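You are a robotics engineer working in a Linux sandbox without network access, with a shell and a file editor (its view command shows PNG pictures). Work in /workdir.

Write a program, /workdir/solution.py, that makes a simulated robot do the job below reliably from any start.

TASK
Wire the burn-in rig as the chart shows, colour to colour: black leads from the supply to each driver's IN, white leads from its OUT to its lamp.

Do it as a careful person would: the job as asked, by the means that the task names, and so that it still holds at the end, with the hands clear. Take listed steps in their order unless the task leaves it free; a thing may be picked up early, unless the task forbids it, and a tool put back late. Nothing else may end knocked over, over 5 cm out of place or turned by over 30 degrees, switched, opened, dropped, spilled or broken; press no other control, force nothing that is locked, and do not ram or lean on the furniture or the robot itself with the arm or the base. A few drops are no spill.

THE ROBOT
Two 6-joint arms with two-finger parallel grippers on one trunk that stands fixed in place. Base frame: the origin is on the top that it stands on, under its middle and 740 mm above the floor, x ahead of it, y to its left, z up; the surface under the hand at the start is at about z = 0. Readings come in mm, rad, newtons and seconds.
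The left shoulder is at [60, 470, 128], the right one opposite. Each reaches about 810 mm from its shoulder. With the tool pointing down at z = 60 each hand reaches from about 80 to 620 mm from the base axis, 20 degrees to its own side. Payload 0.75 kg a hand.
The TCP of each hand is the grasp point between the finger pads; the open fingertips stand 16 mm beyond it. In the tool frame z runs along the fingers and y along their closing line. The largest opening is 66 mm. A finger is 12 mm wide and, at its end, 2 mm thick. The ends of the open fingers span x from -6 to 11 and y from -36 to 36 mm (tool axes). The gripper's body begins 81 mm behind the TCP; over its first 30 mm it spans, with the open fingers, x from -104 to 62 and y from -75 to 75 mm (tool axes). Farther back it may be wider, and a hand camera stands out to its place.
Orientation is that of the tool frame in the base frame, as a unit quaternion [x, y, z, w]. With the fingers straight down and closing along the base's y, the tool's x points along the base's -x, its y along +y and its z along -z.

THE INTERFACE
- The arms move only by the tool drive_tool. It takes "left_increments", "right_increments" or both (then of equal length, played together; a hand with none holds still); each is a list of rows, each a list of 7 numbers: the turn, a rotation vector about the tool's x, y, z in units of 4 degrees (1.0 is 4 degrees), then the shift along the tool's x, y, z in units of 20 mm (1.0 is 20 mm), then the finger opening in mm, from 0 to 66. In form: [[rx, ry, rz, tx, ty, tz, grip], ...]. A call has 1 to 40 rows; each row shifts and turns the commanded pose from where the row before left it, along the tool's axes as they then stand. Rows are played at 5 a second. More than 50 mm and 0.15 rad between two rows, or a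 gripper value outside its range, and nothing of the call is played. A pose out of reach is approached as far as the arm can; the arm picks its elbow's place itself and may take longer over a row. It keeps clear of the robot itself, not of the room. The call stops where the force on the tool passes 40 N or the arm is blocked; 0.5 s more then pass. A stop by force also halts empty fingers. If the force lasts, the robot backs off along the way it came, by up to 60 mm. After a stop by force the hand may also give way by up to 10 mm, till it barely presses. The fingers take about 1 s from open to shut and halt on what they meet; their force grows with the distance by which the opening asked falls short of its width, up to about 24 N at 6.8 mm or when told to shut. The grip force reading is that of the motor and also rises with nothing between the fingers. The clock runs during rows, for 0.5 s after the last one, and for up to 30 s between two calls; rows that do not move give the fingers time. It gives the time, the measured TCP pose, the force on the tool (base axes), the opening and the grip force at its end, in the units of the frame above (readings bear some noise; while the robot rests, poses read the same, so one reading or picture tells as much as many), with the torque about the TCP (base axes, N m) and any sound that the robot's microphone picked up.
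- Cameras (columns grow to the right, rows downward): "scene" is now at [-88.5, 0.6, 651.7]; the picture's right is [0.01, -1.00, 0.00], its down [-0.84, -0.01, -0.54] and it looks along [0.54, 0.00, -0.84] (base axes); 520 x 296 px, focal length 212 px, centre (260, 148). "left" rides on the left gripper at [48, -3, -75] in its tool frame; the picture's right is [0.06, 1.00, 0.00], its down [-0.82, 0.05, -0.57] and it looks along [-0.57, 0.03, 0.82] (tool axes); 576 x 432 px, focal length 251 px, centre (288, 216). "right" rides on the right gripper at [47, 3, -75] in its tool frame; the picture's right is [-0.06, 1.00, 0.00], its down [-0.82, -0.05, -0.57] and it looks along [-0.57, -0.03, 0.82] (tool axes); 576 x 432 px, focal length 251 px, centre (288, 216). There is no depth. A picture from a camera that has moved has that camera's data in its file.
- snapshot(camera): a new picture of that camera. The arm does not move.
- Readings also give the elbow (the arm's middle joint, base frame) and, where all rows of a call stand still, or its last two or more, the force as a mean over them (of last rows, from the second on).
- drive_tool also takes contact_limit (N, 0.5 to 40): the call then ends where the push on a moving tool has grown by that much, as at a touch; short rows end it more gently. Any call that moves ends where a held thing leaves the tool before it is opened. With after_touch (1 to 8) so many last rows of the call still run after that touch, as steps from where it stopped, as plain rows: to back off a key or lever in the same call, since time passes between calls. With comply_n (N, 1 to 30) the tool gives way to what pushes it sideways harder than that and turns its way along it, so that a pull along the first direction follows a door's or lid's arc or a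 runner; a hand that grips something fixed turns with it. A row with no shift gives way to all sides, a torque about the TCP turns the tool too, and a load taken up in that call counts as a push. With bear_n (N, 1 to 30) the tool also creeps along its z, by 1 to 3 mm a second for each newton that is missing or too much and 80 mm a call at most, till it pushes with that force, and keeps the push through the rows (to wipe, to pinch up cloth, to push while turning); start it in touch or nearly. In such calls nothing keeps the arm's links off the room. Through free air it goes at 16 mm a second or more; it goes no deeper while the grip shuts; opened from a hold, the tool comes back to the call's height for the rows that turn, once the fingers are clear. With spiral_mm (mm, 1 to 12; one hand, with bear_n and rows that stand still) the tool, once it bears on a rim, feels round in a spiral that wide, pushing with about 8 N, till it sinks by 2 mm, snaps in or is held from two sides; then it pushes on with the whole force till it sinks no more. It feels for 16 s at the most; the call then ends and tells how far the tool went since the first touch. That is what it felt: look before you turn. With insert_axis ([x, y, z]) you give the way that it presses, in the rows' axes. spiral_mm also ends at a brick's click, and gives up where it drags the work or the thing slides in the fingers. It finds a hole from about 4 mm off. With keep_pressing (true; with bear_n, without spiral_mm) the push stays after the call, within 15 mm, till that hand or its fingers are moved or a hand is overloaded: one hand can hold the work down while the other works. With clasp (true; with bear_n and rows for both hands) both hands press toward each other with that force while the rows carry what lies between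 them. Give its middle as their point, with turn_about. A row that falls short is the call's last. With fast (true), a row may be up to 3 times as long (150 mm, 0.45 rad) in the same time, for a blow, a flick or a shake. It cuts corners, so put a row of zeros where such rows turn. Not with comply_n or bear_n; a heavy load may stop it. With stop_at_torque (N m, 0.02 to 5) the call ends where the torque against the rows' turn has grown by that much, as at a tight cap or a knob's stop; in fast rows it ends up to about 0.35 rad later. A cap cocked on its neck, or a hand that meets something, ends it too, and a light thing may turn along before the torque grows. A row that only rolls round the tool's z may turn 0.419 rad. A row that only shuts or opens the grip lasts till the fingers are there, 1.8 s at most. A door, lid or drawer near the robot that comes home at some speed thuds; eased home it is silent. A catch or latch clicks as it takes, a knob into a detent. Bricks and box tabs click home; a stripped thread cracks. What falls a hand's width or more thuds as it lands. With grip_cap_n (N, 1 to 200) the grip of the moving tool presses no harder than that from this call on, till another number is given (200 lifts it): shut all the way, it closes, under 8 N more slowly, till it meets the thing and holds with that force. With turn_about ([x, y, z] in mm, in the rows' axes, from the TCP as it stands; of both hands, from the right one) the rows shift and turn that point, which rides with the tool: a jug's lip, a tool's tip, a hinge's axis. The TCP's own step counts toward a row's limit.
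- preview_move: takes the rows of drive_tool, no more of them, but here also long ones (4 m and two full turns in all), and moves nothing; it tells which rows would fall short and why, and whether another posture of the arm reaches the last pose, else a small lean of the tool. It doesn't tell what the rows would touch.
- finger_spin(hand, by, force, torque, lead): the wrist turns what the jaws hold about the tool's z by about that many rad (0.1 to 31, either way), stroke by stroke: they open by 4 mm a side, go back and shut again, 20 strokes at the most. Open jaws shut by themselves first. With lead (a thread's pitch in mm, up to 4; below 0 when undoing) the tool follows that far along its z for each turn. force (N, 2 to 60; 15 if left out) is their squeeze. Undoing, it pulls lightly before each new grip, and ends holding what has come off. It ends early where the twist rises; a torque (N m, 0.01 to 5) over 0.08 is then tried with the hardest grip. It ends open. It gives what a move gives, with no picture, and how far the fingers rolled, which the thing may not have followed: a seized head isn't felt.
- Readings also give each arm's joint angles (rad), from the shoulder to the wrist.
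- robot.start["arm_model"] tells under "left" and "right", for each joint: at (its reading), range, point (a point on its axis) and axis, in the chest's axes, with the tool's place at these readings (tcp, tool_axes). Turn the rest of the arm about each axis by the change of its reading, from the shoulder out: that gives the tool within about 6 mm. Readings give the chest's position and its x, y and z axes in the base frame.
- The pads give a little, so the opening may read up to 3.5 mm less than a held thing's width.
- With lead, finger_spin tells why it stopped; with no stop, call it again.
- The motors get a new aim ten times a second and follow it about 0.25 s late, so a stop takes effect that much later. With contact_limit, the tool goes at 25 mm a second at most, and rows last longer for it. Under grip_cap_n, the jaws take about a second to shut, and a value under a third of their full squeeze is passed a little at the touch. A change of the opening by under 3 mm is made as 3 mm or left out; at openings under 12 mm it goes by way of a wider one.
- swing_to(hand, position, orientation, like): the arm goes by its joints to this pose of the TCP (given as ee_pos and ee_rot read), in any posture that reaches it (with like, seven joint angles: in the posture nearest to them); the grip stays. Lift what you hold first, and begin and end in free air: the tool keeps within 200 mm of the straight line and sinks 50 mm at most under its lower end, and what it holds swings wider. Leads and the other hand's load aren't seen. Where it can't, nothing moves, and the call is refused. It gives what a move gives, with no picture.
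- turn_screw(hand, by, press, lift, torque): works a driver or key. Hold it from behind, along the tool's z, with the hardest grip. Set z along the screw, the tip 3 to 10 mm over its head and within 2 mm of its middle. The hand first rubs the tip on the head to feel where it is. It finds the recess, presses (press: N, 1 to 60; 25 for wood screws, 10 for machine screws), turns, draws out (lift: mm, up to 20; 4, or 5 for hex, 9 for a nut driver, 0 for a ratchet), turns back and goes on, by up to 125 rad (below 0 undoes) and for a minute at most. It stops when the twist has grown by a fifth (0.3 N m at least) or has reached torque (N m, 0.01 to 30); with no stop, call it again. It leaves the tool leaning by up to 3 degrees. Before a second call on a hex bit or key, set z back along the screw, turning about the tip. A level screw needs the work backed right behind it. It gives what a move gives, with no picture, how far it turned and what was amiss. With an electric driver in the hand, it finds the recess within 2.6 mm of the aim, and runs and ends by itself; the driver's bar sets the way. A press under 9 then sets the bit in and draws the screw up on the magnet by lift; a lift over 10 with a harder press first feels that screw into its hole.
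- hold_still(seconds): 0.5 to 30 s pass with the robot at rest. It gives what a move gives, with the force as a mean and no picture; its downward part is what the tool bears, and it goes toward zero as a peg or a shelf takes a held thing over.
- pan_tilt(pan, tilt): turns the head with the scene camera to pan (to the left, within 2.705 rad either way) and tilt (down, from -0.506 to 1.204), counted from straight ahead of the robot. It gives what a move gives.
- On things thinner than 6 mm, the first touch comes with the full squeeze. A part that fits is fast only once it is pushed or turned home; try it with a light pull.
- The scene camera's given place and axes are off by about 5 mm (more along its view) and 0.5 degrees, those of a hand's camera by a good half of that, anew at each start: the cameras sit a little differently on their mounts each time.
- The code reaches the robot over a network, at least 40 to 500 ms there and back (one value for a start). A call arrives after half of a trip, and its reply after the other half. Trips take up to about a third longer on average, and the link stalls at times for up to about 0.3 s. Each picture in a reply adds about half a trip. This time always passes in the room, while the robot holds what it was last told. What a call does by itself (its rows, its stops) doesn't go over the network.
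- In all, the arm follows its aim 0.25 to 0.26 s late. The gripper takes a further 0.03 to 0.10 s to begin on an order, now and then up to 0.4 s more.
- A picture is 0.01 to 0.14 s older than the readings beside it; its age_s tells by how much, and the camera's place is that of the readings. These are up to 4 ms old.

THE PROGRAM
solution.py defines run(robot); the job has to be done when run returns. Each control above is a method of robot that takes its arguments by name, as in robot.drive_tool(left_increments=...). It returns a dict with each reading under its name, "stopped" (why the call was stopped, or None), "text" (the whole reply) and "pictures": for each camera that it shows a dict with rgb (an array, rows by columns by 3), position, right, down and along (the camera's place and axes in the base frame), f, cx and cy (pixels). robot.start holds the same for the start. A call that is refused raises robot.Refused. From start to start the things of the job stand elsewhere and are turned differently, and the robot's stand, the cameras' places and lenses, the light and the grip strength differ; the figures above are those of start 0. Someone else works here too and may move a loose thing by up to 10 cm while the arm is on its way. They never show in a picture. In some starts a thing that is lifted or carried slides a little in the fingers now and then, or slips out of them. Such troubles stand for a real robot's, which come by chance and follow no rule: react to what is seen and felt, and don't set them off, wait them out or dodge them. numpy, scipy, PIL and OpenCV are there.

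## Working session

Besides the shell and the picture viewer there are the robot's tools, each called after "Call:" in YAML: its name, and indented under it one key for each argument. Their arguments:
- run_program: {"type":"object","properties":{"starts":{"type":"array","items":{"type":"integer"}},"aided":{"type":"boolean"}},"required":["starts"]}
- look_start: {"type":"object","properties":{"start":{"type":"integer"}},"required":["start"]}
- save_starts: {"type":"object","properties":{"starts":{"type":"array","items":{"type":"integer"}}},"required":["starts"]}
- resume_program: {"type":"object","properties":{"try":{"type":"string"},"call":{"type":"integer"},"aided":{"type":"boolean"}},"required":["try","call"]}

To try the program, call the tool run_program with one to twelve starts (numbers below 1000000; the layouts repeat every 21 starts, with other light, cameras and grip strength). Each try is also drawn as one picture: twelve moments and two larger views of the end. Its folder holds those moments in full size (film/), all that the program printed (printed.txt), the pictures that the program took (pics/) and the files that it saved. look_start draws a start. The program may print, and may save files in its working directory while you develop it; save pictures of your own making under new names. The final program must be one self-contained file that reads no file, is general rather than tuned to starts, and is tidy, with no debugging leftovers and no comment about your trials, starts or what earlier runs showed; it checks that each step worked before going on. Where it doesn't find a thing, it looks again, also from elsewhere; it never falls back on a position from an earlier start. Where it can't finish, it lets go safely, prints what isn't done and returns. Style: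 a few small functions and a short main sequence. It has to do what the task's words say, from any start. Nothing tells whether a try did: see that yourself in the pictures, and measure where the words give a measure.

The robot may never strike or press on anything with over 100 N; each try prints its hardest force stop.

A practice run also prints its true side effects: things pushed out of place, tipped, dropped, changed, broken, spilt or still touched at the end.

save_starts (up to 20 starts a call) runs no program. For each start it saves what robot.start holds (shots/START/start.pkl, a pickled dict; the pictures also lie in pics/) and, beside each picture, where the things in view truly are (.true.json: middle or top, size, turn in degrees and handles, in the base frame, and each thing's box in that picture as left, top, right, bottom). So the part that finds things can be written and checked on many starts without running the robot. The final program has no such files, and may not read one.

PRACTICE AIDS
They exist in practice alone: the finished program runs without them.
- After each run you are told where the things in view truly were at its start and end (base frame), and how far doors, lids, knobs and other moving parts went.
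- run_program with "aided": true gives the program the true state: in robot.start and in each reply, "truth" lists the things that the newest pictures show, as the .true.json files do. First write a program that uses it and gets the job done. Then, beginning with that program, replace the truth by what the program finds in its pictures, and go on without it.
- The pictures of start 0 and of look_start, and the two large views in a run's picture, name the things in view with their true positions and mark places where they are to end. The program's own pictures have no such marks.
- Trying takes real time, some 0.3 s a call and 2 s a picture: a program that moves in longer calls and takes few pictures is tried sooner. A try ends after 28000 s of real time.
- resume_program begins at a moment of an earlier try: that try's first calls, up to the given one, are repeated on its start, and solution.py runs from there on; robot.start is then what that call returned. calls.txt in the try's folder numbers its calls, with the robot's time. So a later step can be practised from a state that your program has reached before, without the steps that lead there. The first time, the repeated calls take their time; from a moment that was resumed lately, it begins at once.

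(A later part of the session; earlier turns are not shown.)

View /workdir/dev/m0.png

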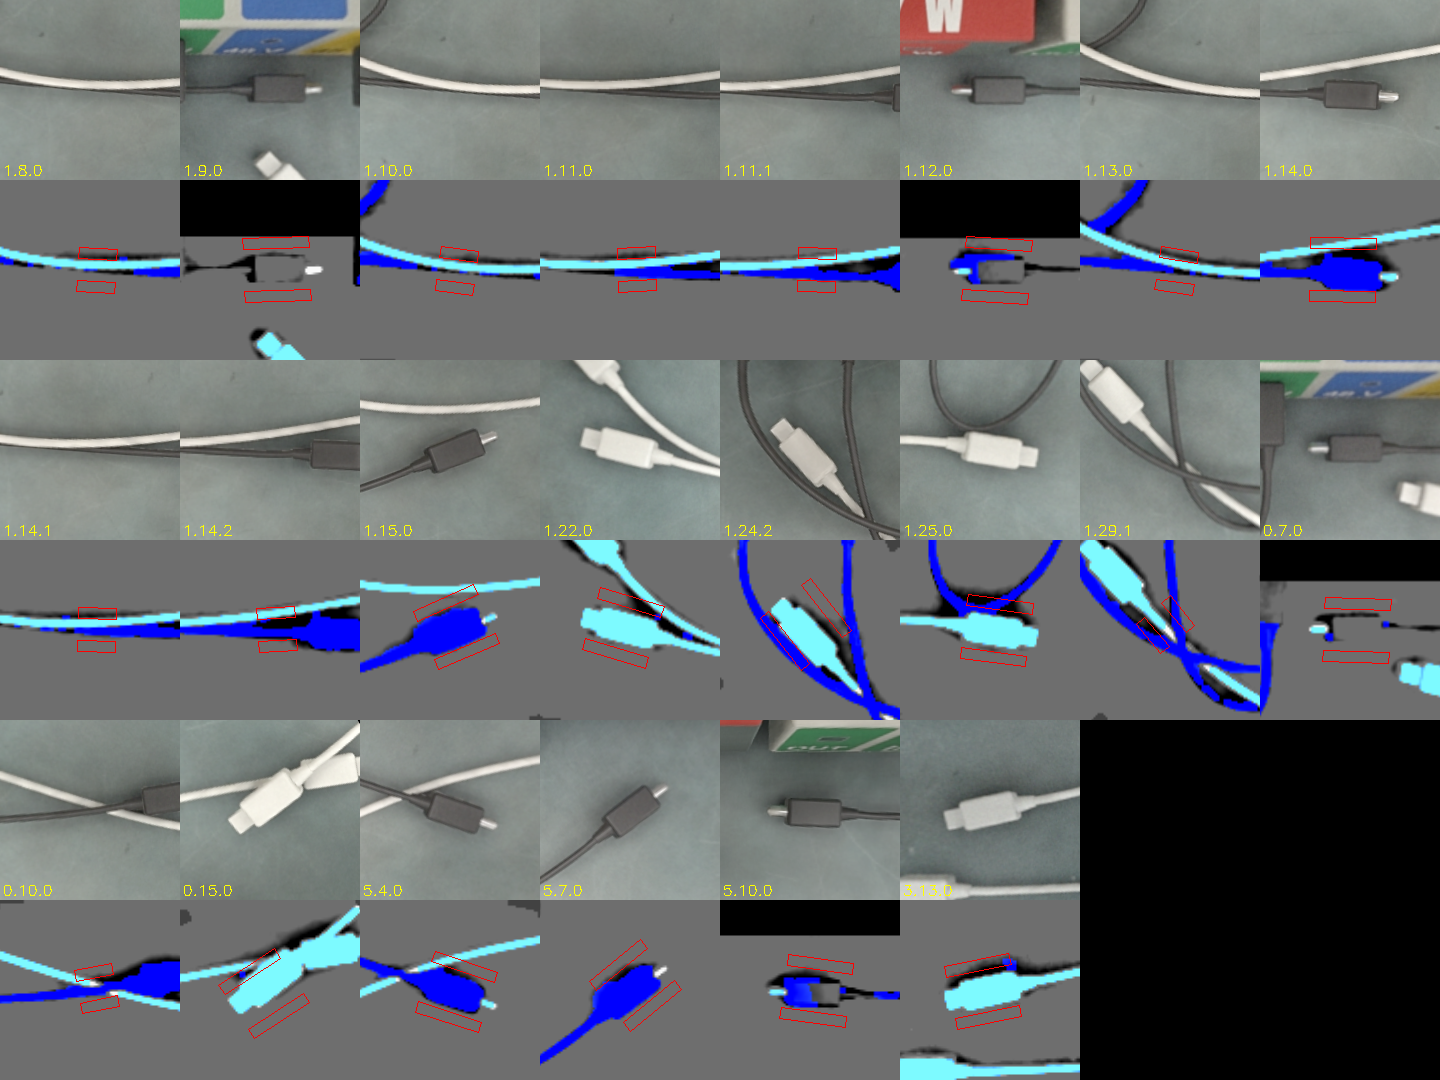

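```bash
cd /workdir && wc -l parts/* && cat parts/a_base.py parts/b_arm.py parts/c_rig.py
```

```text
  130 parts/a_base.py
  167 parts/b_arm.py
  157 parts/c_rig.py
  145 parts/d_bench.py
   49 parts/e_fit.py
  163 parts/f_plan.py
  197 parts/g_act.py
 1008 total
"""Wires the burn-in rig: finds the sockets and the leads with the cameras, then seats one plug after another.

Lengths are in mm. Places are given in the rig's frame: x runs into the sockets, y along them, z up from the bench.
A stance is the place of a hand with its yaw, pitch and roll in degrees; at zero the fingers point straight down.
"""
from collections import namedtuple
from itertools import product

import cv2
import numpy as np
from scipy.optimize import least_squares
from scipy.spatial.transform import Rotation

Kind = namedtuple("Kind", "name shade cable tip")
BLACK = Kind("black", -1, 270, 22.5)
WHITE = Kind("white", 1, 330, 22.0)
OUTLINE = (12.4, 6.7, 5.6)
RELIEF = 22.0

SOCKET_Y = (403, 319, 249, 207, 159, 117, 63, 21, -21, -63, -117, -159, -207, -249, -319, -403)
SOCKETS = np.array([[0, y, 36.0] for y in SOCKET_Y])
BACKS = SOCKETS[:, :2] - [35, 0]
TAKES = [BLACK if abs(y) in (21, 63, 117, 207) else WHITE for y in SOCKET_Y]
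HUES = {"red": 0, "yellow": 48, "green": 140, "blue": 220}
DOWN = np.diag([-1.0, 1.0, -1.0])


class Trouble(Exception):
    """A step did not work out."""


# Geometry

def spin(vector):
    return cv2.Rodrigues(np.asarray(vector, float))[0]


def turn_of(matrix):
    return Rotation.from_matrix(matrix).as_rotvec()


def frame(position, rotation=np.eye(3)):
    out = np.eye(4)
    out[:3, :3], out[:3, 3] = rotation, position
    return out


def carry(pose, points):
    return np.asarray(points, float) @ pose[:3, :3].T + pose[:3, 3]


def axes_of(yaw, pitch=0.0, roll=0.0):
    return Rotation.from_euler("ZYX", [yaw, -pitch, roll], degrees=True).as_matrix()


def pose_of(stance):
    return frame(stance[:3], axes_of(*stance[3:]) @ DOWN)


def stance_of(pose, about=0.0):
    yaw, pitch, roll = Rotation.from_matrix(pose[:3, :3] @ DOWN).as_euler("ZYX", degrees=True)
    return np.r_[pose[:3, 3], wrap(yaw, about), -pitch, roll]


def excess(value):
    return np.clip(value, 0, None)


def norm(vectors):
    return np.linalg.norm(vectors, axis=-1)


def unit(vectors):
    return vectors / norm(vectors)[..., None]


def towards(degrees):
    return np.stack([np.cos(np.radians(degrees)), np.sin(np.radians(degrees))], -1)


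def bearing(vectors):
    return np.degrees(np.arctan2(vectors[..., 1], vectors[..., 0]))


def wrap(degrees, about=0.0):
    return (degrees - about + 180) % 360 - 180 + about


def grid(*ranges):
    return np.stack(np.meshgrid(*ranges, indexing="ij"), -1).reshape(-1, len(ranges)).astype(float)


def lay(places, points):
    """Points of a thing's own plane, for each of its places (x, y, heading)."""
    places, points = np.asarray(places, float)[..., None, :], np.asarray(points, float)
    return places[..., :2] + points[:, :1] * towards(places[..., 2]) + points[:, 1:2] * towards(places[..., 2] + 90)


def sample(image, pixels):
    pixels = np.asarray(pixels, np.float32)
    count = pixels.size // 2
    padded = np.resize(pixels, (count // 1024 + 1, 1024, 2))
    values = cv2.remap(image, padded, None, cv2.INTER_LINEAR)
    return values.reshape(-1, *image.shape[2:])[:count].reshape(pixels.shape[:-1] + image.shape[2:])


class View:
    def __init__(self, picture):
        self.rgb, self.f = picture["rgb"], picture["f"]
        self.centre = np.array([picture["cx"], picture["cy"]]) - 0.5
        self.pose = frame(picture["position"], np.column_stack([picture["right"], picture["down"], picture["along"]]))
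        self.joints = self.gap = self.tool = None

    def pixels(self, points):
        local = (np.asarray(points, float) - self.pose[:3, 3]) @ self.pose[:3, :3]
        return local[..., :2] / np.maximum(local[..., 2:], 1e-3) * self.f + self.centre

    def rays(self, pixels):
        flat = (np.asarray(pixels, float) - self.centre) / self.f
        return unit(np.concatenate([flat, np.ones_like(flat[..., :1])], -1)) @ self.pose[:3, :3].T

    def weights(self):
        """How much each pixel tells of the bench: most straight below, nothing where the fingers are."""
        rows, columns = self.rgb.shape[:2]
        rays = self.rays(np.dstack(np.meshgrid(np.arange(1.5, columns, 4), np.arange(1.5, rows, 4))))
        lens, local = carry(np.linalg.inv(self.tool), self.pose[:3, 3]), rays @ self.tool[:3, :3]
        at_tips = lens + local * (16 - lens[2]) / local[..., 2:]
        free = (at_tips[..., 0] > 14) | (np.abs(at_tips[..., 1]) < self.gap / 2 - 4)
        steep = excess(-rays[..., 2] - 0.55) ** 4 * (free & (local[..., 2] > 0))
        return cv2.resize(steep.astype(np.float32), (columns, rows), interpolation=cv2.INTER_NEAREST)


# The arms

class Arm:
    """An arm with its camera. Its readings are corrected by the fitted offsets of the joints, and its commands
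    run ahead of the joints by the lag that weight, friction and push cause."""
    USED = [0, 1, 3, 4, 5, 6]
    SAG = np.radians([0, -1.1, -0.15, 0, -0.1, 0])
    FRICTION = np.radians([0.21, 1.05, 0.4, 0.26, 0.3, 0.3])
    STIFFNESS = np.array([130e3, 80e3, 300e3, 50e3, 120e3, 8e3])

    def __init__(self, robot, side):
        self.robot, self.side, self.sign = robot, side, 1 if side == "left" else -1
        model, chest = robot.start["arm_model"][side], np.array(robot.start["chest position"])
        axes, points, self.zero, self.limits = (np.array(model[key])[self.USED] for key in ("axis", "point", "at", "range"))
        self.axes, self.points = unit(axes), points + chest
        self.tool = frame(model["tcp"] + chest, Rotation.from_matrix(np.transpose(model["tool_axes"])).as_matrix())
        self.base, self.offsets, self.mount_error = np.eye(4), np.zeros(6), np.zeros(6)
        self.grip, self.heard = 66, ""
        self.take(robot.start)
        self.mount = np.linalg.inv(self.pose) @ View(robot.start["pictures"][side]).pose
        self.anchor()

    def take(self, reply):
        self.reply, self.gap = reply, reply[self.side + "_finger_gap"]
        read = frame(reply[self.side + "_ee_pos"], Rotation.from_quat(reply[self.side + "_ee_rot"]).as_matrix())
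        self.joints = self.inverse(self.base @ read, np.array(reply[self.side + "_joint angles"])[self.USED])

    def forward(self, joints):
        """The tool's pose and its Jacobian."""
        pose, screws = self.base, []
        for axis, point, angle in zip(self.axes, self.points, joints - self.zero):
            screws.append((pose[:3, :3] @ axis, carry(pose, point)))
            turn = spin(axis * angle)
            pose = pose @ frame(point - turn @ point, turn)
        pose = pose @ self.tool
        axes, points = np.array(screws).transpose(1, 0, 2)
        return pose, np.hstack([np.cross(axes, pose[:3, 3] - points), axes]).T

    def inverse(self, pose, joints):
        for _ in range(30):
            now, jacobian = self.forward(joints)
            error = np.r_[pose[:3, 3] - now[:3, 3], turn_of(pose[:3, :3] @ now[:3, :3].T)]
            step = np.linalg.lstsq(jacobian, error, rcond=None)[0]
            joints = joints + step * min(1.0, 0.4 / (np.abs(step).max() + 1e-12))
            if np.abs(step).max() < 1e-4:
                return joints
        raise Trouble("a pose is out of reach")

    @property
    def pose(self):
        return self.forward(self.joints + self.offsets)[0]

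    @property
    def stance(self):
        return stance_of(self.pose, self.sign * np.degrees(self.joints[5] - self.joints[0]))

    @property
    def foot(self):
        return carry(self.base, self.points[0])[:2]

    def swivel(self, places):
        """The first joint's angle in degrees for a hand at these places."""
        return -self.sign * bearing(places[..., :2] - self.foot)

    def station(self, ahead, aside, height, yaw=0, pitch=0):
        """A stance given from the robot's base, toward this arm's side."""
        return np.r_[carry(self.base, [ahead, self.sign * aside, height]), self.sign * yaw, pitch, 0]

    def above(self, spot):
        """A stance from which to look at a spot (x, y, yaw) closely."""
        out = spot[:2] - self.foot
        return np.r_[self.foot + unit(out) * np.clip(norm(out), 190, 555), 100, spot[2], 0, 0]

    def path(self, start, goal, step):
        """Stances on the straight way, bent round the arm's own foot."""
        change = goal - start
        stances = np.linspace(start, goal, int(max(norm(change[:3]) / step, norm(change[3:]) * 5 / max(step, 35))) + 2)
        out = stances[:, :2] - self.foot
        nearest = min(200, *norm(out[[0, -1]]))
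        stances[:, :2] = self.foot + unit(out) * np.maximum(norm(out), nearest)[:, None]
        return stances[1:]

    def reaches(self, stance):
        swivel = self.swivel(stance)
        seed = np.radians([swivel, 20, 90, 0, 75, swivel + self.sign * stance[3]])
        try:
            joints = self.inverse(pose_of(stance), seed)
        except Trouble:
            return False
        return joints[2] > 0.5 and all(self.limits[:, 0] + 0.12 < joints) and all(joints < self.limits[:, 1] - 0.12)

    def locate(self, view):
        view.tool = self.forward(view.joints + self.offsets)[0]
        view.pose = view.tool @ self.mount @ frame(self.mount_error[:3], spin(self.mount_error[3:]))
        return view

    def look(self):
        view = View(self.robot.snapshot(camera=self.side)["pictures"][self.side])
        view.joints = self.inverse(self.base @ view.pose @ np.linalg.inv(self.mount), self.joints)
        view.gap = self.gap
        return self.locate(view)

    def order(self, control, **arguments):
        try:
            self.take(getattr(self.robot, control)(**arguments))
        except self.robot.Refused as refusal:
            raise Trouble(f"the {self.side} arm refused: {refusal}") from refusal
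        self.heard += str(self.reply.get("heard"))

    def anchor(self):
        """Makes the commanded pose a known one again."""
        aim, place = self.forward(self.joints)[0], self.reply[self.side + "_ee_pos"]
        self.order("swing_to", hand=self.side, position=place, orientation=self.reply[self.side + "_ee_rot"])
        self.aim, self.bias = aim, self.SAG.copy()

    def drive(self, aims, rest):
        rows = []
        for aim in aims:
            step = np.linalg.inv(self.aim) @ aim
            turn = turn_of(step[:3, :3])
            count = int(max(norm(step[:3, 3]) / 45, norm(turn) / 0.14)) + 1
            rows += [[*np.degrees(turn) / count / 4, *spin(-turn * k / count) @ step[:3, 3] / count / 20, self.grip]
                     for k in range(count)]
            self.aim = aim
        rows = np.array(rows + [[0, 0, 0, 0, 0, 0, self.grip]] * rest, float).tolist()
        for first in range(0, len(rows), 40):
            self.order("drive_tool", **{self.side + "_increments": rows[first:first + 40]})
            if self.reply["stopped"]:
                self.aim, self.bias = self.forward(self.joints)[0], np.zeros(6)
                raise Trouble(f"the {self.side} arm stopped: {self.reply['stopped']}")

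    def follow(self, stances, push=(0, 0, 0), rest=1):
        joints, lead, aims = self.joints + self.offsets, np.zeros(6), []
        for stance in stances:
            before, joints = joints, self.inverse(pose_of(stance), joints)
            lead = np.clip(lead + (joints - before) / np.radians(0.1), -1, 1)
            give = push @ self.forward(joints)[1][:3] / self.STIFFNESS
            aims.append(self.forward(joints - self.offsets + self.bias + lead * self.FRICTION + give)[0])
        self.drive(aims, rest)

    def move(self, *goals, step=35, push=(0, 0, 0), rest=1):
        starts = [self.stance, *goals[:-1]]
        self.follow(np.vstack([self.path(*leg, step) for leg in zip(starts, goals)]), push, rest)
        if norm(self.stance - goals[-1]) > 30:
            raise Trouble(f"the {self.side} arm fell short")

    def settle(self, goal, tolerance=1.0, step=10):
        self.move(goal, step=step)
        for _ in range(8):
            if norm((self.stance - goal)[:3]) < tolerance:
                break
            self.move(goal)
            behind = self.inverse(pose_of(goal), self.joints) - self.offsets - self.joints
            self.bias += 0.5 * np.clip(behind, -0.02, 0.02)

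    def ease(self):
        self.move(self.stance)

    def fingers(self, opening, rest=5):
        self.grip = opening
        self.drive([], rest)

    def park(self):
        self.grip = 66
        self.move(self.station(250, 420, 300))


# The rig

def colour_masks(rgb):
    hue, vivid, value = cv2.split(cv2.cvtColor(cv2.GaussianBlur(rgb, (0, 0), 0.7) / np.float32(255), cv2.COLOR_RGB2HSV))
    return {name: np.uint8((vivid > 0.42) & (value > 0.14) & (abs(wrap(hue - own)) < 20)) for name, own in HUES.items()}


def find_holes(rgb):
    """The panel's colour and the pixel of each dark, convex spot inside a coloured area."""
    found, value = [], rgb.max(2).astype(float)
    for colour, mask in colour_masks(rgb).items():
        outlines, tree = cv2.findContours(mask, cv2.RETR_CCOMP, cv2.CHAIN_APPROX_NONE)
        for outline, links in zip(outlines, tree[0] if outlines else []):
            area = cv2.contourArea(outline)
            if links[3] < 0 or not 12 < area < 1200 or area < 0.9 * cv2.contourArea(cv2.convexHull(outline)):
                continue
            spot = cv2.drawContours(np.zeros_like(mask), [outline], -1, 1, -1)
            around = np.median(value[cv2.dilate(spot, np.ones((5, 5))) > spot])
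            if value[spot > 0].min() < 0.6 * around:
                moments = cv2.moments(np.clip(0.8 * around - value, 0, None) * spot)
                found.append((colour, np.array([moments["m10"], moments["m01"]]) / moments["m00"]))
    return found


def find_rig(robot):
    """The rig's place (x, y, yaw) before the robot and the colour of each socket, from the head's camera."""
    panels = np.array([[0, y + dy, z] for y in SOCKET_Y for dy in (-11, 11) for z in (20, 46)])
    bare = np.array([[-9, y, 0] for y in SOCKET_Y] + [[0, s * y, 30] for y in (288, 361, 435) for s in (-1, 1)])
    spots = grid(range(330, 540, 4), range(-200, 200, 4), [0])
    for pan, tilt in ((0, 1.0), (0, 0.8), (0.2, 0.9), (-0.2, 0.9)):
        robot.pan_tilt(pan=pan, tilt=tilt)
        view = View(robot.snapshot(camera="scene")["pictures"]["scene"])
        masks, best = np.float32(np.dstack(list(colour_masks(view.rgb).values()))), (0, None, [])
        for yaw in np.arange(-12, 13, 1.5):
            seen = sample(masks, view.pixels(spots[:, None] + np.vstack([panels, bare]) @ axes_of(yaw).T))
            shares = seen[:, :len(panels)].reshape(len(spots), 16, 4, 4).mean(2)
            scores = shares.max(2).sum(1) - 0.7 * seen[:, len(panels):].sum((1, 2))
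            if scores.max() > best[0]:
                best = scores.max(), [*spots[scores.argmax(), :2], yaw], shares[scores.argmax()].argmax(1)
        if best[0] > 10 and len(set(zip(best[2], TAKES, map(role, SOCKET_Y)))) == 16:
            return best[1], [list(HUES)[number] for number in best[2]]
    raise Trouble("the rig is not to be seen")


def role(y):
    return "supply" if abs(y) < 90 else "driver" if abs(y) < 280 else "lamp"


class Rig:
    """The rig, the arms placed in its frame, the sockets that hold a plug, and where their other plugs were left."""

    def __init__(self, robot, arms):
        self.arms, self.filled, self.left_at = arms, set(), {}
        place, self.colours = find_rig(robot)
        self.set_place(place)
        views = [(arm, view, find_holes(view.rgb)) for arm in arms for view in self.views_of_holes(arm)]
        for slack, within in ((0.2, 0.04), (0.04, 0.015), (0, 0.012)):
            misfits = self.calibrate([(arm, view, *self.match(arm.locate(view), holes, slack, within))
                                      for arm, view, holes in views], "soft_l1" if slack else "cauchy")
        if len(misfits) < 80 or np.median(np.abs(misfits)) > 0.6:
            raise Trouble("the sockets are not seen well enough")

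    def set_place(self, place):
        self.place, base = place, np.linalg.inv(frame([*place[:2], 0], axes_of(place[2])))
        for arm in self.arms:
            arm.aim, arm.base = base @ np.linalg.inv(arm.base) @ arm.aim, base
        self.mast = base[:2, 3]
        self.robot_parts = [(self.mast, 40)] + [(arm.foot, 90) for arm in self.arms]

    @staticmethod
    def views_of_holes(arm):
        for back, aside, height, yaw, pitch in ((150, 360, 130, 0, 10), (100, 300, 90, 35, 0), (100, 300, 90, -40, 0),
                                                (70, 230, 100, 0, -15), (220, 200, 70, 10, 30), (90, 130, 80, 40, 0),
                                                (90, 130, 80, -40, 0), (60, 60, 80, 0, 0), (200, 60, 130, 0, 10)):
            stance = np.array([-back, arm.sign * aside, height, yaw, pitch, 0])
            if arm.reaches(stance):
                arm.move(stance, rest=3)
                yield arm.look()
        arm.park()

    def match(self, view, holes, slack, within):
        """Sockets and their pixels, under the small turn of the camera that explains the most holes."""
        if not holes:
            return [], []
        pixels = np.array([pixel for _, pixel in holes])
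        seen, wanted = view.rays(pixels), unit(SOCKETS - view.pose[:3, 3])
        alike = np.array([[colour == own for own in self.colours] for colour, _ in holes])
        turns = [np.cross(seen[i], wanted[j]) for i, j in np.argwhere(alike & (seen @ wanted.T > np.cos(slack)))]
        options = []
        for turn in [np.zeros(3)] + turns:
            apart = np.where(alike, norm((seen @ spin(turn).T)[:, None] - wanted), 9)
            sockets = np.flatnonzero(apart.min(0) < within)
            options.append((len(sockets) - 3 * norm(turn), sockets, pixels[apart.argmin(0)[sockets]]))
        return max(options, key=lambda option: option[0])[1:]

    def calibrate(self, sightings, loss):
        """Fits the rig's place, the joints' offsets and the cameras' mounts; gives what is left over, in pixels."""
        spread = np.tile([0.03] * 6 + [3] * 3 + [0.006] * 3, 2)

        def misfits(values):
            self.set_place(values[:3])
            for arm, own in zip(self.arms, values[3:].reshape(2, 2, 6)):
                arm.offsets, arm.mount_error = own
            off = [(arm.locate(view).pixels(SOCKETS[sockets]) - pixels).ravel()
                   for arm, view, sockets, pixels in sightings if len(sockets) > 1]
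            return np.concatenate([0.5 * values[3:] / spread] + off)

        guess = np.concatenate([self.place] + [np.r_[arm.offsets, arm.mount_error] for arm in self.arms])
        return misfits(least_squares(misfits, guess, loss=loss, x_scale=np.r_[10, 10, 1, spread], max_nfev=25).x)[24:]

    def partner(self, socket):
        """The socket that the same lead has to go to."""
        return next(other for other in range(16) if other != socket
                    and (self.colours[other], TAKES[other]) == (self.colours[socket], TAKES[socket]))

    def empty(self, kind):
        return [socket for socket in range(16) if TAKES[socket] is kind and socket not in self.filled]

    def begun(self, kind):
        """The sockets of half wired leads, each with the place where the other plug should be."""
        return {socket: self.left_at.get(socket, BACKS[socket]) for socket in map(self.partner, self.empty(kind))
                if socket in self.filled}

    def in_loops(self, points, sockets):
        """From 0 to 1: whether points lie among the loops that the leads of these sockets make."""
        inside = np.zeros(points.shape[:-1])
        for socket in sockets:
            low, high = sorted([SOCKET_Y[socket], SOCKET_Y[self.partner(socket)]])
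            depth = 45 + (TAKES[socket].cable - 0.75 * (high - low)) / 2
            margin = np.min([points[..., 0] + depth, points[..., 1] - low, high - points[..., 1]], 0)
            inside = np.maximum(inside, np.clip(1 + margin / 35, 0, 1))
        return inside

    @property
    def wired(self):
        return [socket for socket in self.filled if self.partner(socket) in self.filled]

    def name(self, socket):
        return f"the {self.colours[socket]} {role(SOCKET_Y[socket])}'s socket for the {TAKES[socket].name} lead"

    def blocks(self, stance, opening):
        """Whether a hand there would touch the rig, a seated plug or the robot itself."""
        up, across, out, side = grid(range(0, 97, 6), (0, 0.5, 1), (0, 1), (-1, 1)).T
        fingers = np.column_stack([-1 - 0.44 * up + across * (10 + 0.79 * up),
                                   side * (opening / 2 + out * np.minimum(1 + 0.56 * up, 31)), 16 - up])
        body = np.vstack([grid((-104, -60, 68), (-20, 20), [-90]), grid((-30, 0, 30), (-75, 75), [-81])])
        points = carry(pose_of(stance), np.vstack([fingers, body]))
        x, y, z = points.T
        at_plug = (np.abs(y[:, None] - SOCKETS[list(self.filled), 1]) < 10).any(1)
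        at_robot = np.any([norm(points[:, :2] - place) < radius for place, radius in self.robot_parts], 0)
        return any((x > -2) & (z < 58) | at_plug & (x > -45) & (z < 45) | at_robot)

    def allows(self, arm, route, opening):
        stances = [*route] + [stance for leg in zip(route, route[1:]) for stance in arm.path(*leg, 100)[:-1]]
        return all(not self.blocks(stance, opening) and arm.reaches(stance) for stance in stances)
```

```bash
cd /workdir && cat parts/d_bench.py parts/e_fit.py
```

```text
# The leads

End = namedtuple("End", "kind plug course far socket")


class Bench:
    """The bench before the rig from above, a pixel to the mm: how much lighter than the bare top each spot is."""
    CORNER, SIZE = np.array([-680, -470]), (1360, 469)

    def __init__(self, views, rig):
        self.open = np.zeros(self.SIZE[::-1], np.float32)
        self.open[:, abs(np.arange(self.SIZE[0]) - self.pixels(rig.mast)[0]) < 560] = 1
        for place, radius in rig.robot_parts:
            cv2.circle(self.open, self.pixels(place).astype(int).tolist(), radius + 26, 0, -1)
        total = np.zeros((*self.open.shape, 4), np.float32)
        for view in views:
            self.add(view, total)
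        self.seen = np.float32(total[..., 3] > 1e-6)
        ratios = cv2.GaussianBlur(total[..., :3] / np.maximum(total[..., 3:], 1e-6), (0, 0), 0.7)
        lighter, warmer = ratios.mean(2), cv2.GaussianBlur(ratios @ np.float32([1, -0.5, -0.5]), (0, 0), 1)
        self.shows = {BLACK: np.clip((warmer - lighter - 0.22) / 0.22, 0, 1),
                      WHITE: np.clip((lighter + warmer / 2 - 0.18) / 0.2, 0, 1)}
        taken = (np.maximum(*self.shows.values()) > 0.4) & (warmer > 0.03)
        self.taken = cv2.morphologyEx(np.float32(taken), cv2.MORPH_OPEN, np.ones((3, 3)))

    def add(self, view, total):
        corners = grid((-20, 20), (-20, 20), [4]) + [*(view.pose[:2, 3] + 48 * view.pose[:2, 2]), 0]
        mapping = cv2.getPerspectiveTransform(np.float32(view.pixels(corners)), np.float32(self.pixels(corners)))
        trust = cv2.erode(cv2.warpPerspective(view.weights(), mapping, self.SIZE), np.ones((3, 3))) * self.open
        left, top, width, height = cv2.boundingRect(np.uint8(trust > 0))
        if width * height == 0:
            return
        window = np.s_[top:top + height, left:left + width]
        rgb, trust = np.float32(cv2.warpPerspective(view.rgb, mapping, self.SIZE)[window]), trust[window][..., None]
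        small, known = rgb[::2, ::5], np.float32(trust[::2, ::5] > 0).repeat(3, 2)
        guessed = cv2.blur(small * known, (15, 25)) / np.maximum(cv2.blur(known, (15, 25)), 1e-6)
        bare = cv2.resize(cv2.medianBlur(np.where(known, small, guessed).astype(np.uint8), 21), (width, height))
        total[window] += np.dstack([np.log((rgb + 4) / (np.float32(bare) + 4)) * trust, trust])

    @classmethod
    def pixels(cls, points):
        return np.asarray(points, float)[..., 1::-1] - cls.CORNER

    def at(self, image, points):
        return sample(image, self.pixels(points))

    def crowding(self, spots, grip, margin):
        """How much lies where the fingers come down and close, at each spot (x, y, yaw)."""
        aside = np.linspace(grip.width / 2 + margin, grip.opening / 2 + 4, 4)
        return self.at(self.taken, lay(spots, grid(range(-13, grip.nose, 2), np.r_[aside, -aside]))).mean(-1)

    def room(self, end):
        """An image of the distance to the nearest thing other than this lead."""
        free = np.uint8((self.taken == 0) & (self.seen > 0))
        bodies = [lay(end.plug, [[-18, 0], [14, 0]]), lay(end.course[-1], [[4, 0], [36, 0]])]
        cv2.polylines(free, [np.int32(self.pixels(end.course))], False, 1, 9)
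        cv2.polylines(free, np.int32(self.pixels(bodies[:1 + (end.socket is None)])), False, 1, 24)
        return cv2.distanceTransform(free, cv2.DIST_L2, 3)

    def plug_likeness(self, kind, places):
        parts = ((1.0, grid(range(-11, 12, 3), (-5.5, -2, 2, 5.5))),
                 (0.4, grid(range(-40, -14, 4), [0])),
                 (-0.5, grid(range(-12, 13, 4), (-11, 11))),
                 (-0.4, grid((-27, -24, -21), (-6.5, 6.5))),
                 (-0.3, grid((27, 30), (-5, -2, 2, 5))),
                 (0.2 * kind.shade, grid((17, 20), (-3.5, 3.5))))
        corners = self.at(self.shows[kind], lay(places, grid((-9, 9), (-5, 5)))).min(-1)
        return sum(worth * self.at(self.shows[kind], lay(places, points)).mean(-1) for worth, points in parts) \
            + 0.3 * corners - 0.7 - 0.2 * (kind is WHITE)

    def plugs(self, kind):
        """Places (x, y, heading of the tip) of whatever looks like a plug, with a score of 1 at the best."""
        thick = cv2.GaussianBlur(self.shows[kind], (0, 0), 5)
        peaks = np.argwhere((thick > 0.6) & (thick >= cv2.dilate(thick, np.ones((13, 13)))))
        found = []
        for peak in peaks + self.CORNER[::-1]:
            places = [*peak, 0] + grid(range(-8, 9, 2), range(-8, 9, 2), range(0, 360, 10))
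            scores = self.plug_likeness(kind, places)
            ahead = np.abs(wrap(places[:, 2] - places[scores.argmax(), 2])) < 90
            for half in (ahead, ~ahead):
                near = places[half][scores[half].argmax()] + grid(*[np.arange(-2, 2.1, 0.5)] * 2, range(-8, 9, 2))
                fine = self.plug_likeness(kind, near)
                found.append((fine.max(), near[fine >= fine.max() - 0.02].mean(0)))
        kept = []
        for score, place in sorted(found, key=lambda item: -item[0]):
            known = any(norm((place - other)[:2]) < 11 and abs(wrap(place[2] - other[2])) < 60 for _, other in kept)
            if score > 0.42 and not known and lay(place, [[-RELIEF, 0], [RELIEF, 0]])[:, 0].max() < 2:
                kept.append((score, place))
        return kept

    def trace(self, kind, plug):
        """The likeliest courses of the cable from a plug's back, in steps of 10 mm, and each one's cost so far."""
        shows = np.minimum(1.3 * cv2.GaussianBlur(self.shows[kind], (0, 0), 1.2), 1)
        paths = np.array([[[*lay(plug, [[-RELIEF, 0]])[0], plug[2] + 180, 0]]])
        for _ in range(kind.cable // 10):
            bends = np.tile([-20, -13, -8, -4, 0, 4, 8, 13, 20], len(paths))
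            paths = paths.repeat(9, 0)
            last = paths[:, -1]
            step = 10 * towards(last[:, 2] + bends)
            miss = 1 - (self.at(shows, last[:, :2] + step) + self.at(shows, last[:, :2] + step / 2)) / 2
            after = last + np.column_stack([step, bends, miss + (bends / 20) ** 2])
            order = after[:, 3].argsort()
            cells = np.round(after[order, :3] / [2.5, 2.5, 6]) @ [1, 1e3, 1e6]
            order = order[np.sort(np.unique(cells, return_index=True)[1])[:400]]
            paths = np.concatenate([paths[order], after[order, None]], 1)
        return paths

    def leads(self, kind, begun):
        """The loose ends of a kind; begun tells, for each socket of a half wired lead, where its other plug should be."""
        plugs, joins = self.plugs(kind), []
        for score, plug in plugs:
            paths = self.trace(kind, plug)
            tips, course = paths[:, -1], paths[0, :, :3]
            if score > 0.7:
                joins.append((30 - score, End(kind, plug, course, lay(course[-1], [[RELIEF, 0]])[0], None)))
            for other_score, other in plugs:
                off = tips[:, :2] - lay(other, [[-RELIEF, 0]])
                costs = tips[:, 3] + (off @ towards(other[2]) / 9) ** 2 + (off @ towards(other[2] + 90) / 4) ** 2 \
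                    + (wrap(tips[:, 2] - other[2]) / 15) ** 2 + 4 * (2 - score - other_score)
                if costs.min() < 14:
                    joins.append((costs.min(), End(kind, plug, paths[costs.argmin(), :, :3], other[:2], None)))
            for socket, expected in begun.items():
                chord = BACKS[socket] - paths[:, -11, :2]
                costs = paths[:, -11, 3] + ((norm(chord) - 88) / 14) ** 2 \
                    + (wrap(bearing(chord) - 0.6 * wrap(paths[:, -11, 2])) / 18) ** 2
                cost = 6 + min(costs.min(), 11) + 15 * (1 - score) + min(norm(plug[:2] - expected) / 30, 6)
                if cost < 28 and norm(plug[:2] - BACKS[socket]) < kind.cable + RELIEF + 10:
                    joins.append((cost, End(kind, plug, paths[costs.argmin(), :-10, :3], BACKS[socket], socket)))
        return pick_joins(joins)


def pick_joins(joins):
    """The cheapest joins that share no plug and no socket. A whole lead may be there from both of its ends."""
    def shared(one, other):
        plugs = [[end.plug[:2], end.far][:1 + (end.socket is None)] for end in (one, other)]
        pairs = [(i, j) for (i, a), (j, b) in product(*map(enumerate, plugs)) if norm(a - b) < 11]
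        return one.socket == other.socket is not None or pairs and pairs != [(0, 1), (1, 0)]

    ends = []
    for _, end in sorted(joins, key=lambda join: join[0]):
        if not any(shared(end, other) for other in ends):
            ends.append(end)
    return ends


# A plug from close by

def plug_edges(kind, lens, in_hand):
    """Short stretches of a plug's edges as seen from a lens above it: their points, and the way to the darker side."""
    length, width, height = OUTLINE
    along, dark = np.array([-0.8, 0, 0.8]), kind.shade
    front, back = (-height if way * lens[0] > length else height for way in (1, -1))
    edges = []
    for side in (-1, 1):
        flank = (height - 1) * (-1 if side * lens[1] > width else 1)
        edges += [(grid(x + 2 * along, [side * width], [flank]), (0, side * dark, 0)) for x in (-7, 0, 8.5)]
        edges += [(grid([-length], side * (4.6 + 0.5 * along), [back]), (-dark, 0, 0))]
        if in_hand:
            edges += [(grid([1 - length], side * (y + along), [height + 0.4]), (1, 0, 0)) for y in (1, 2.5, 4)]
        if kind is BLACK:
            edges += [(grid([length], side * (4.4 + 0.8 * along), [front]), (-1, 0, 0))] * 2
            edges += [(grid([kind.tip - 0.7], side * (0.5 + 0.5 * along), [1.5]), (1, 0, 0))]
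        else:
            edges += [(grid([length - 0.4], side * (5.6 + 0.3 * along), [front]), (1, 0, 0)),
                      (grid([kind.tip - 0.2], side * (2 + 1.5 * along), [front / 2]), (1, 0, 0)),
                      (grid(19.5 + 1.2 * along, [side * 4.7], [flank * 0.6]), (0, side, 0))]
    return (np.array(part, float) for part in zip(*edges))


def fit_plug(view, pictures, kind, pose, in_hand):
    """Shifts a plug's pose till its edges lie on those in the pictures. It may yaw on the bench and pitch in a hand."""
    spans, axis = ((6, 2, 8, 27), np.array([0, 1, 0])) if in_hand else ((5, 4, 0, 9), np.array([0, 0, 1]))
    points, darker = plug_edges(kind, carry(np.linalg.inv(pose), view.pose[:3, 3]), in_hand)
    images = [cv2.GaussianBlur(np.float32(rgb), (0, 0), 0.7) / np.median(rgb) for rgb in pictures]

    def scores(shifts, turn, blur):
        pairs = np.stack([points + way * blur * darker[:, None] for way in (-1, 1)])
        pixels = view.pixels(carry(pose, pairs.reshape(-1, 3) @ spin(np.radians(turn) * axis).T + shifts[:, None]))
        sides = np.array([sample(image, pixels).reshape(-1, *pairs.shape).mean(3) for image in images])
        rises, (x, _, z) = sides[:, :, 0] - sides[:, :, 1], shifts.T
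        unusual = (x / 3, (z - 0.15 * abs(turn)) / (1 + abs(turn) / 10), turn / 4)
        return np.log1p((excess(rises.mean(3)) + rises.std(3)) / 0.06).mean((0, 2)) \
            - 0.02 * sum(np.log1p(value ** 2) for value in unusual) - 0.04 * excess(z - 2 - abs(turn) / 4)

    best = np.zeros(4)
    for fine in (0.6, 0.15):
        steps = fine * np.array([1, 1, 2, 5])
        *ranges, turns = (at + np.arange(-count, count + 1) * step for at, count, step in zip(best, spans // steps, steps))
        shifts = grid(*ranges)
        row, column = divmod(np.argmax([scores(shifts, turn, 0.25 + fine) for turn in turns]), len(shifts))
        best, spans = np.r_[shifts[column], turns[row]], np.minimum(spans, 1.6 * steps)
    return pose @ frame(best[:3], spin(np.radians(best[3]) * axis))
```

```bash
cd /workdir && cat parts/f_plan.py
```

```text
# What to do next

Grip = namedtuple("Grip", "width opening height nose")
BY_PLUG, BY_CABLE = Grip(14, 24, 1.0, 20), Grip(4, 14, -0.7, 6)
Job = namedtuple("Job", "arm end grip spot route socket leaves")
CARRY_HEIGHT = 70


def grasp_at(spot, grip, lean):
    """The stance that has the fingertips astride a spot (x, y, yaw), the lower one at the grip's height."""
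    tips = np.r_[spot[:2], grip.height + (grip.width / 2 + 1) * abs(np.sin(np.radians(lean)))]
    return np.r_[tips + axes_of(spot[2], 0, lean) @ [-2, 0, 16], spot[2], 0, lean]


def lifted(stance, height=CARRY_HEIGHT):
    return np.r_[stance[:2], height, stance[3:]]


def unwound(plugs, fars, goals):
    """The headings of plugs, counted so that turning them to zero on the way to the goals puts no loop in the cable."""
    return wrap(plugs[..., 2], wrap(bearing(plugs[..., :2] - fars), bearing(goals - fars)))


def pointing_away(places, fars):
    return np.concatenate([places, bearing(places - fars)[..., None]], -1)


def trailed(kind, fars, socket):
    """Where the far plugs of leads come to lie when the near ones go into the socket."""
    chord, length = fars - BACKS[socket], kind.cable + RELIEF
    return BACKS[socket] + unit(chord) * np.clip(norm(chord), 0.8 * length, 0.97 * length)[..., None]


class Choice:
    """The ways to go on with one loose end of a lead, given the sockets open to it and what each would cost."""

    def __init__(self, rig, bench, end, sockets, tried):
        self.rig, self.bench, self.end, self.sockets, self.tried = rig, bench, end, sockets, tried
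        self.room, self.length = bench.room(end), end.kind.cable + RELIEF

    def worn(self, spot, to_socket):
        return 2.5 * sum(norm((job.spot - spot)[:2]) < 15 and to_socket == (job.socket is not None) for job in self.tried)

    def awkwardness(self, plugs, fars, socket):
        """How badly plugs (x, y, heading) would lie for the arm that is to take them to the socket."""
        rig, arm = self.rig, self.rig.arms[SOCKET_Y[socket] < 0]
        reach, from_mast = norm(plugs[..., :2] - arm.foot), plugs[..., :2] - rig.mast
        wrist = arm.swivel(plugs) + arm.sign * unwound(plugs, fars, BACKS[socket])
        beyond = [(plugs[..., 0] + 60) / 20, (reach - 545) / 20, (195 - reach) / 20, (145 - norm(from_mast)) / 20,
                  (abs(from_mast[..., 1]) - 500) / 8, (40 - from_mast[..., 0]) / 15, (abs(wrist) - 150) / 20]
        free = self.bench.at(self.room, lay(plugs, [[-8, 0], [12, 0]])).min(-1)
        return 2 * np.sqrt(excess(beyond)).sum(0) + excess(30 - free) / 7 + 2 * rig.in_loops(plugs, rig.wired)

    def sequel(self, plugs, fars, socket):
        """The cost of what follows when these plugs go into the socket: a cable that curls, a far plug that lies ill."""
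        if self.end.socket is not None:
            return 0
        back, after = BACKS[socket], trailed(self.end.kind, fars, socket)
        heading = 180 + 1.3 * wrap(bearing(after - back) - 180)
        nearest = norm(np.linspace(plugs[..., :2], back + 0 * fars, 7) - fars).min(0)
        return self.awkwardness(np.concatenate([after, heading[..., None]], -1), back, self.rig.partner(socket)) \
            + 15 * excess(0.72 - norm(fars - back) / self.length) + excess(90 - nearest) / 30 \
            + norm(after - fars) / 250 + norm(plugs[..., :2] - back) / 500

    def options(self):
        """Pairs of a cost and of the jobs that go with it."""
        end = self.end
        for socket, cost in self.sockets.items():
            among_loops = self.rig.in_loops(end.plug, self.rig.wired)
            yield cost + self.sequel(end.plug, end.far, socket) + among_loops + self.worn(end.plug, True), self.carry(socket)
        for arm in self.rig.arms:
            if norm(end.course[:12, :2] - arm.foot).min() < 580:
                cost, places = self.better_places(arm)
                yield cost + 2.5 + self.worn(end.plug, False), self.shift(arm, places)

    def carry(self, socket):
        """A job that takes the plug straight to the socket, if there is a way."""
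        end, y = self.end, SOCKET_Y[socket]
        spot = np.r_[end.plug[:2], unwound(end.plug, end.far, BACKS[socket])]
        if self.bench.crowding(spot, BY_PLUG, 6) > 0.12:
            return
        arms = sorted(self.rig.arms, key=lambda arm: -arm.sign * y)
        for lean, arm, roll in product((0, 6, -6, 11, -11), arms, (0, 15, 25) if end.kind is BLACK else [0]):
            grasp, front = grasp_at(spot, BY_PLUG, lean), np.array([-75, y, CARRY_HEIGHT, 0, 0, -arm.sign * roll])
            slackened = lifted(grasp) + (front - lifted(grasp)) * [0.3, 0.3, 0, 0, 0, 1]
            route = [grasp, lifted(grasp), slackened, front]
            if arm.reaches(np.r_[-5, y, 47, front[3:]]) and self.rig.allows(arm, route, BY_PLUG.opening):
                yield Job(arm, end, BY_PLUG, spot, route, socket, trailed(end.kind, end.far, socket))
                return

    def better_places(self, arm):
        """Places for the plug that would make the lead easier to wire, the best first, and the cost of the best."""
        end, loose = self.end, self.end.socket is None
        moves = grid(range(-300, 301, 20), range(-300, 301, 20), (-30, 0, 30))
        moves = moves[(norm(moves[:, :2]) > 35) & (norm(moves[:, :2]) < 305)]
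        chord, before = end.plug[:2] + moves[:, :2] - end.far, wrap(bearing(end.plug[:2] - end.far), end.plug[2])
        plugs = np.column_stack([end.far + chord, wrap(bearing(chord), before) + moves[:, 2]])
        span, reach = norm(chord) / (self.length + RELIEF * loose), norm(plugs[:, :2] - arm.foot)
        fars = end.far + chord * (excess(1 - 0.98 / span) * loose)[:, None]
        orders = [(plugs, fars), (pointing_away(fars, plugs[:, :2]), plugs[:, :2])][:1 + loose]
        costs = np.min([cost + self.awkwardness(*order, socket) + self.sequel(*order, socket)
                        for order in orders for socket, cost in self.sockets.items()], 0)
        costs += norm(moves[:, :2]) / 200 + abs(moves[:, 2]) / 100 + abs(plugs[:, 2] - end.plug[2]) / 120 \
            + 5 * excess(0.88 - span) + 200 * excess(span - 0.93) * (not loose) + excess(reach - 555) + excess(190 - reach)
        return costs.min(), plugs[np.argsort(costs)[:60]]

    def holds(self, arm):
        """Grips, spots (x, y, yaw) and leans by which the arm might pinch this end of the lead, the best first."""
        holds = []
        for steps, spot in [(0, self.end.plug), *list(enumerate(self.end.course))[1:14]]:
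            grip, swivel = BY_CABLE if steps else BY_PLUG, arm.swivel(spot)
            cost = 20 * self.bench.crowding(spot, grip, 4) + abs(steps - 2) / 5 + self.worn(spot, False)
            for lean, turn in product((0, 12, -12, 22, -22, 32, -32), (0, 180, -180, 360, -360)):
                yaw = wrap(spot[2]) + turn
                if abs(swivel + arm.sign * yaw) < 170:
                    strain = abs(lean) / (10 if steps else 25) + abs(swivel + arm.sign * yaw) / 300
                    holds.append((cost + strain, grip, np.r_[spot[:2], yaw], lean))
        return [hold[1:] for hold in sorted(holds, key=lambda hold: hold[0]) if hold[0] < 7]

    def shift(self, arm, places):
        """Jobs that pinch this end of the lead and lay it down with its plug at one of the places."""
        plug, offered = self.end.plug, []
        for grip, spot, lean in self.holds(arm):
            grasp = grasp_at(spot, grip, lean)
            if len(offered) > 2 or any(norm(spot[:2] - other) < 15 for other in offered) \
                    or not self.rig.allows(arm, [grasp, lifted(grasp)], grip.opening):
                continue
            for place in places:
                turn = place[2] - plug[2]
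                moved = np.r_[lay([*place[:2], turn], [spot[:2] - plug[:2]])[0], spot[2] + turn]
                goal = lifted(grasp_at(moved, grip, 0), grip.height + 19)
                route = [grasp, lifted(grasp), lifted(goal), goal]
                if self.rig.allows(arm, route[1:], grip.opening):
                    offered.append(spot[:2])
                    yield Job(arm, self.end, grip, spot, route, None, place[:2])
                    break


def open_sockets(rig, end, ends):
    """The sockets that an end may go to, with a cost for each. Half wired leads come first, then the black ones.
    The leftmost leads go to the left, those near the rig go early, and no loop should come to lie on other plugs."""
    if end.socket is not None:
        return {rig.partner(end.socket): -30}
    others = [other for other in ends if norm(other.plug[:2] - end.plug[:2]) > 1 and norm(other.plug[:2] - end.far) > 1]
    aside = np.array([other.plug[1] + other.far[1] for other in others if other.kind is end.kind and other.socket is None])
    fresh, costs = [socket for socket in rig.empty(end.kind) if rig.partner(socket) not in rig.filled], {}
    for socket in fresh:
        side = np.sign(SOCKET_Y[socket])
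        if sum((aside - end.plug[1] - end.far[1]) * side > 0) < sum(SOCKET_Y[own] * side > 0 for own in fresh):
            covered = sum(rig.in_loops(other.plug, [socket]) for other in others)
            costs[socket] = 0.8 * covered - (end.plug[0] + end.far[0]) / 300 + 12 * (end.kind is WHITE)
    return costs


def jobs(rig, bench, tried):
    """Things to do, the best first. No lead is begun while another of its kind is half wired."""
    ends = [end for kind in (BLACK, WHITE) if rig.empty(kind) for end in bench.leads(kind, rig.begun(kind))[:len(rig.empty(kind))]]
    options = [option for end in ends if (sockets := open_sockets(rig, end, ends))
               for option in Choice(rig, bench, end, sockets, tried).options()]
    for _, offers in sorted(options, key=lambda option: option[0]):
        yield from (job for job in offers if job.socket is None or job.end.socket is not None or not rig.begun(job.end.kind))
```

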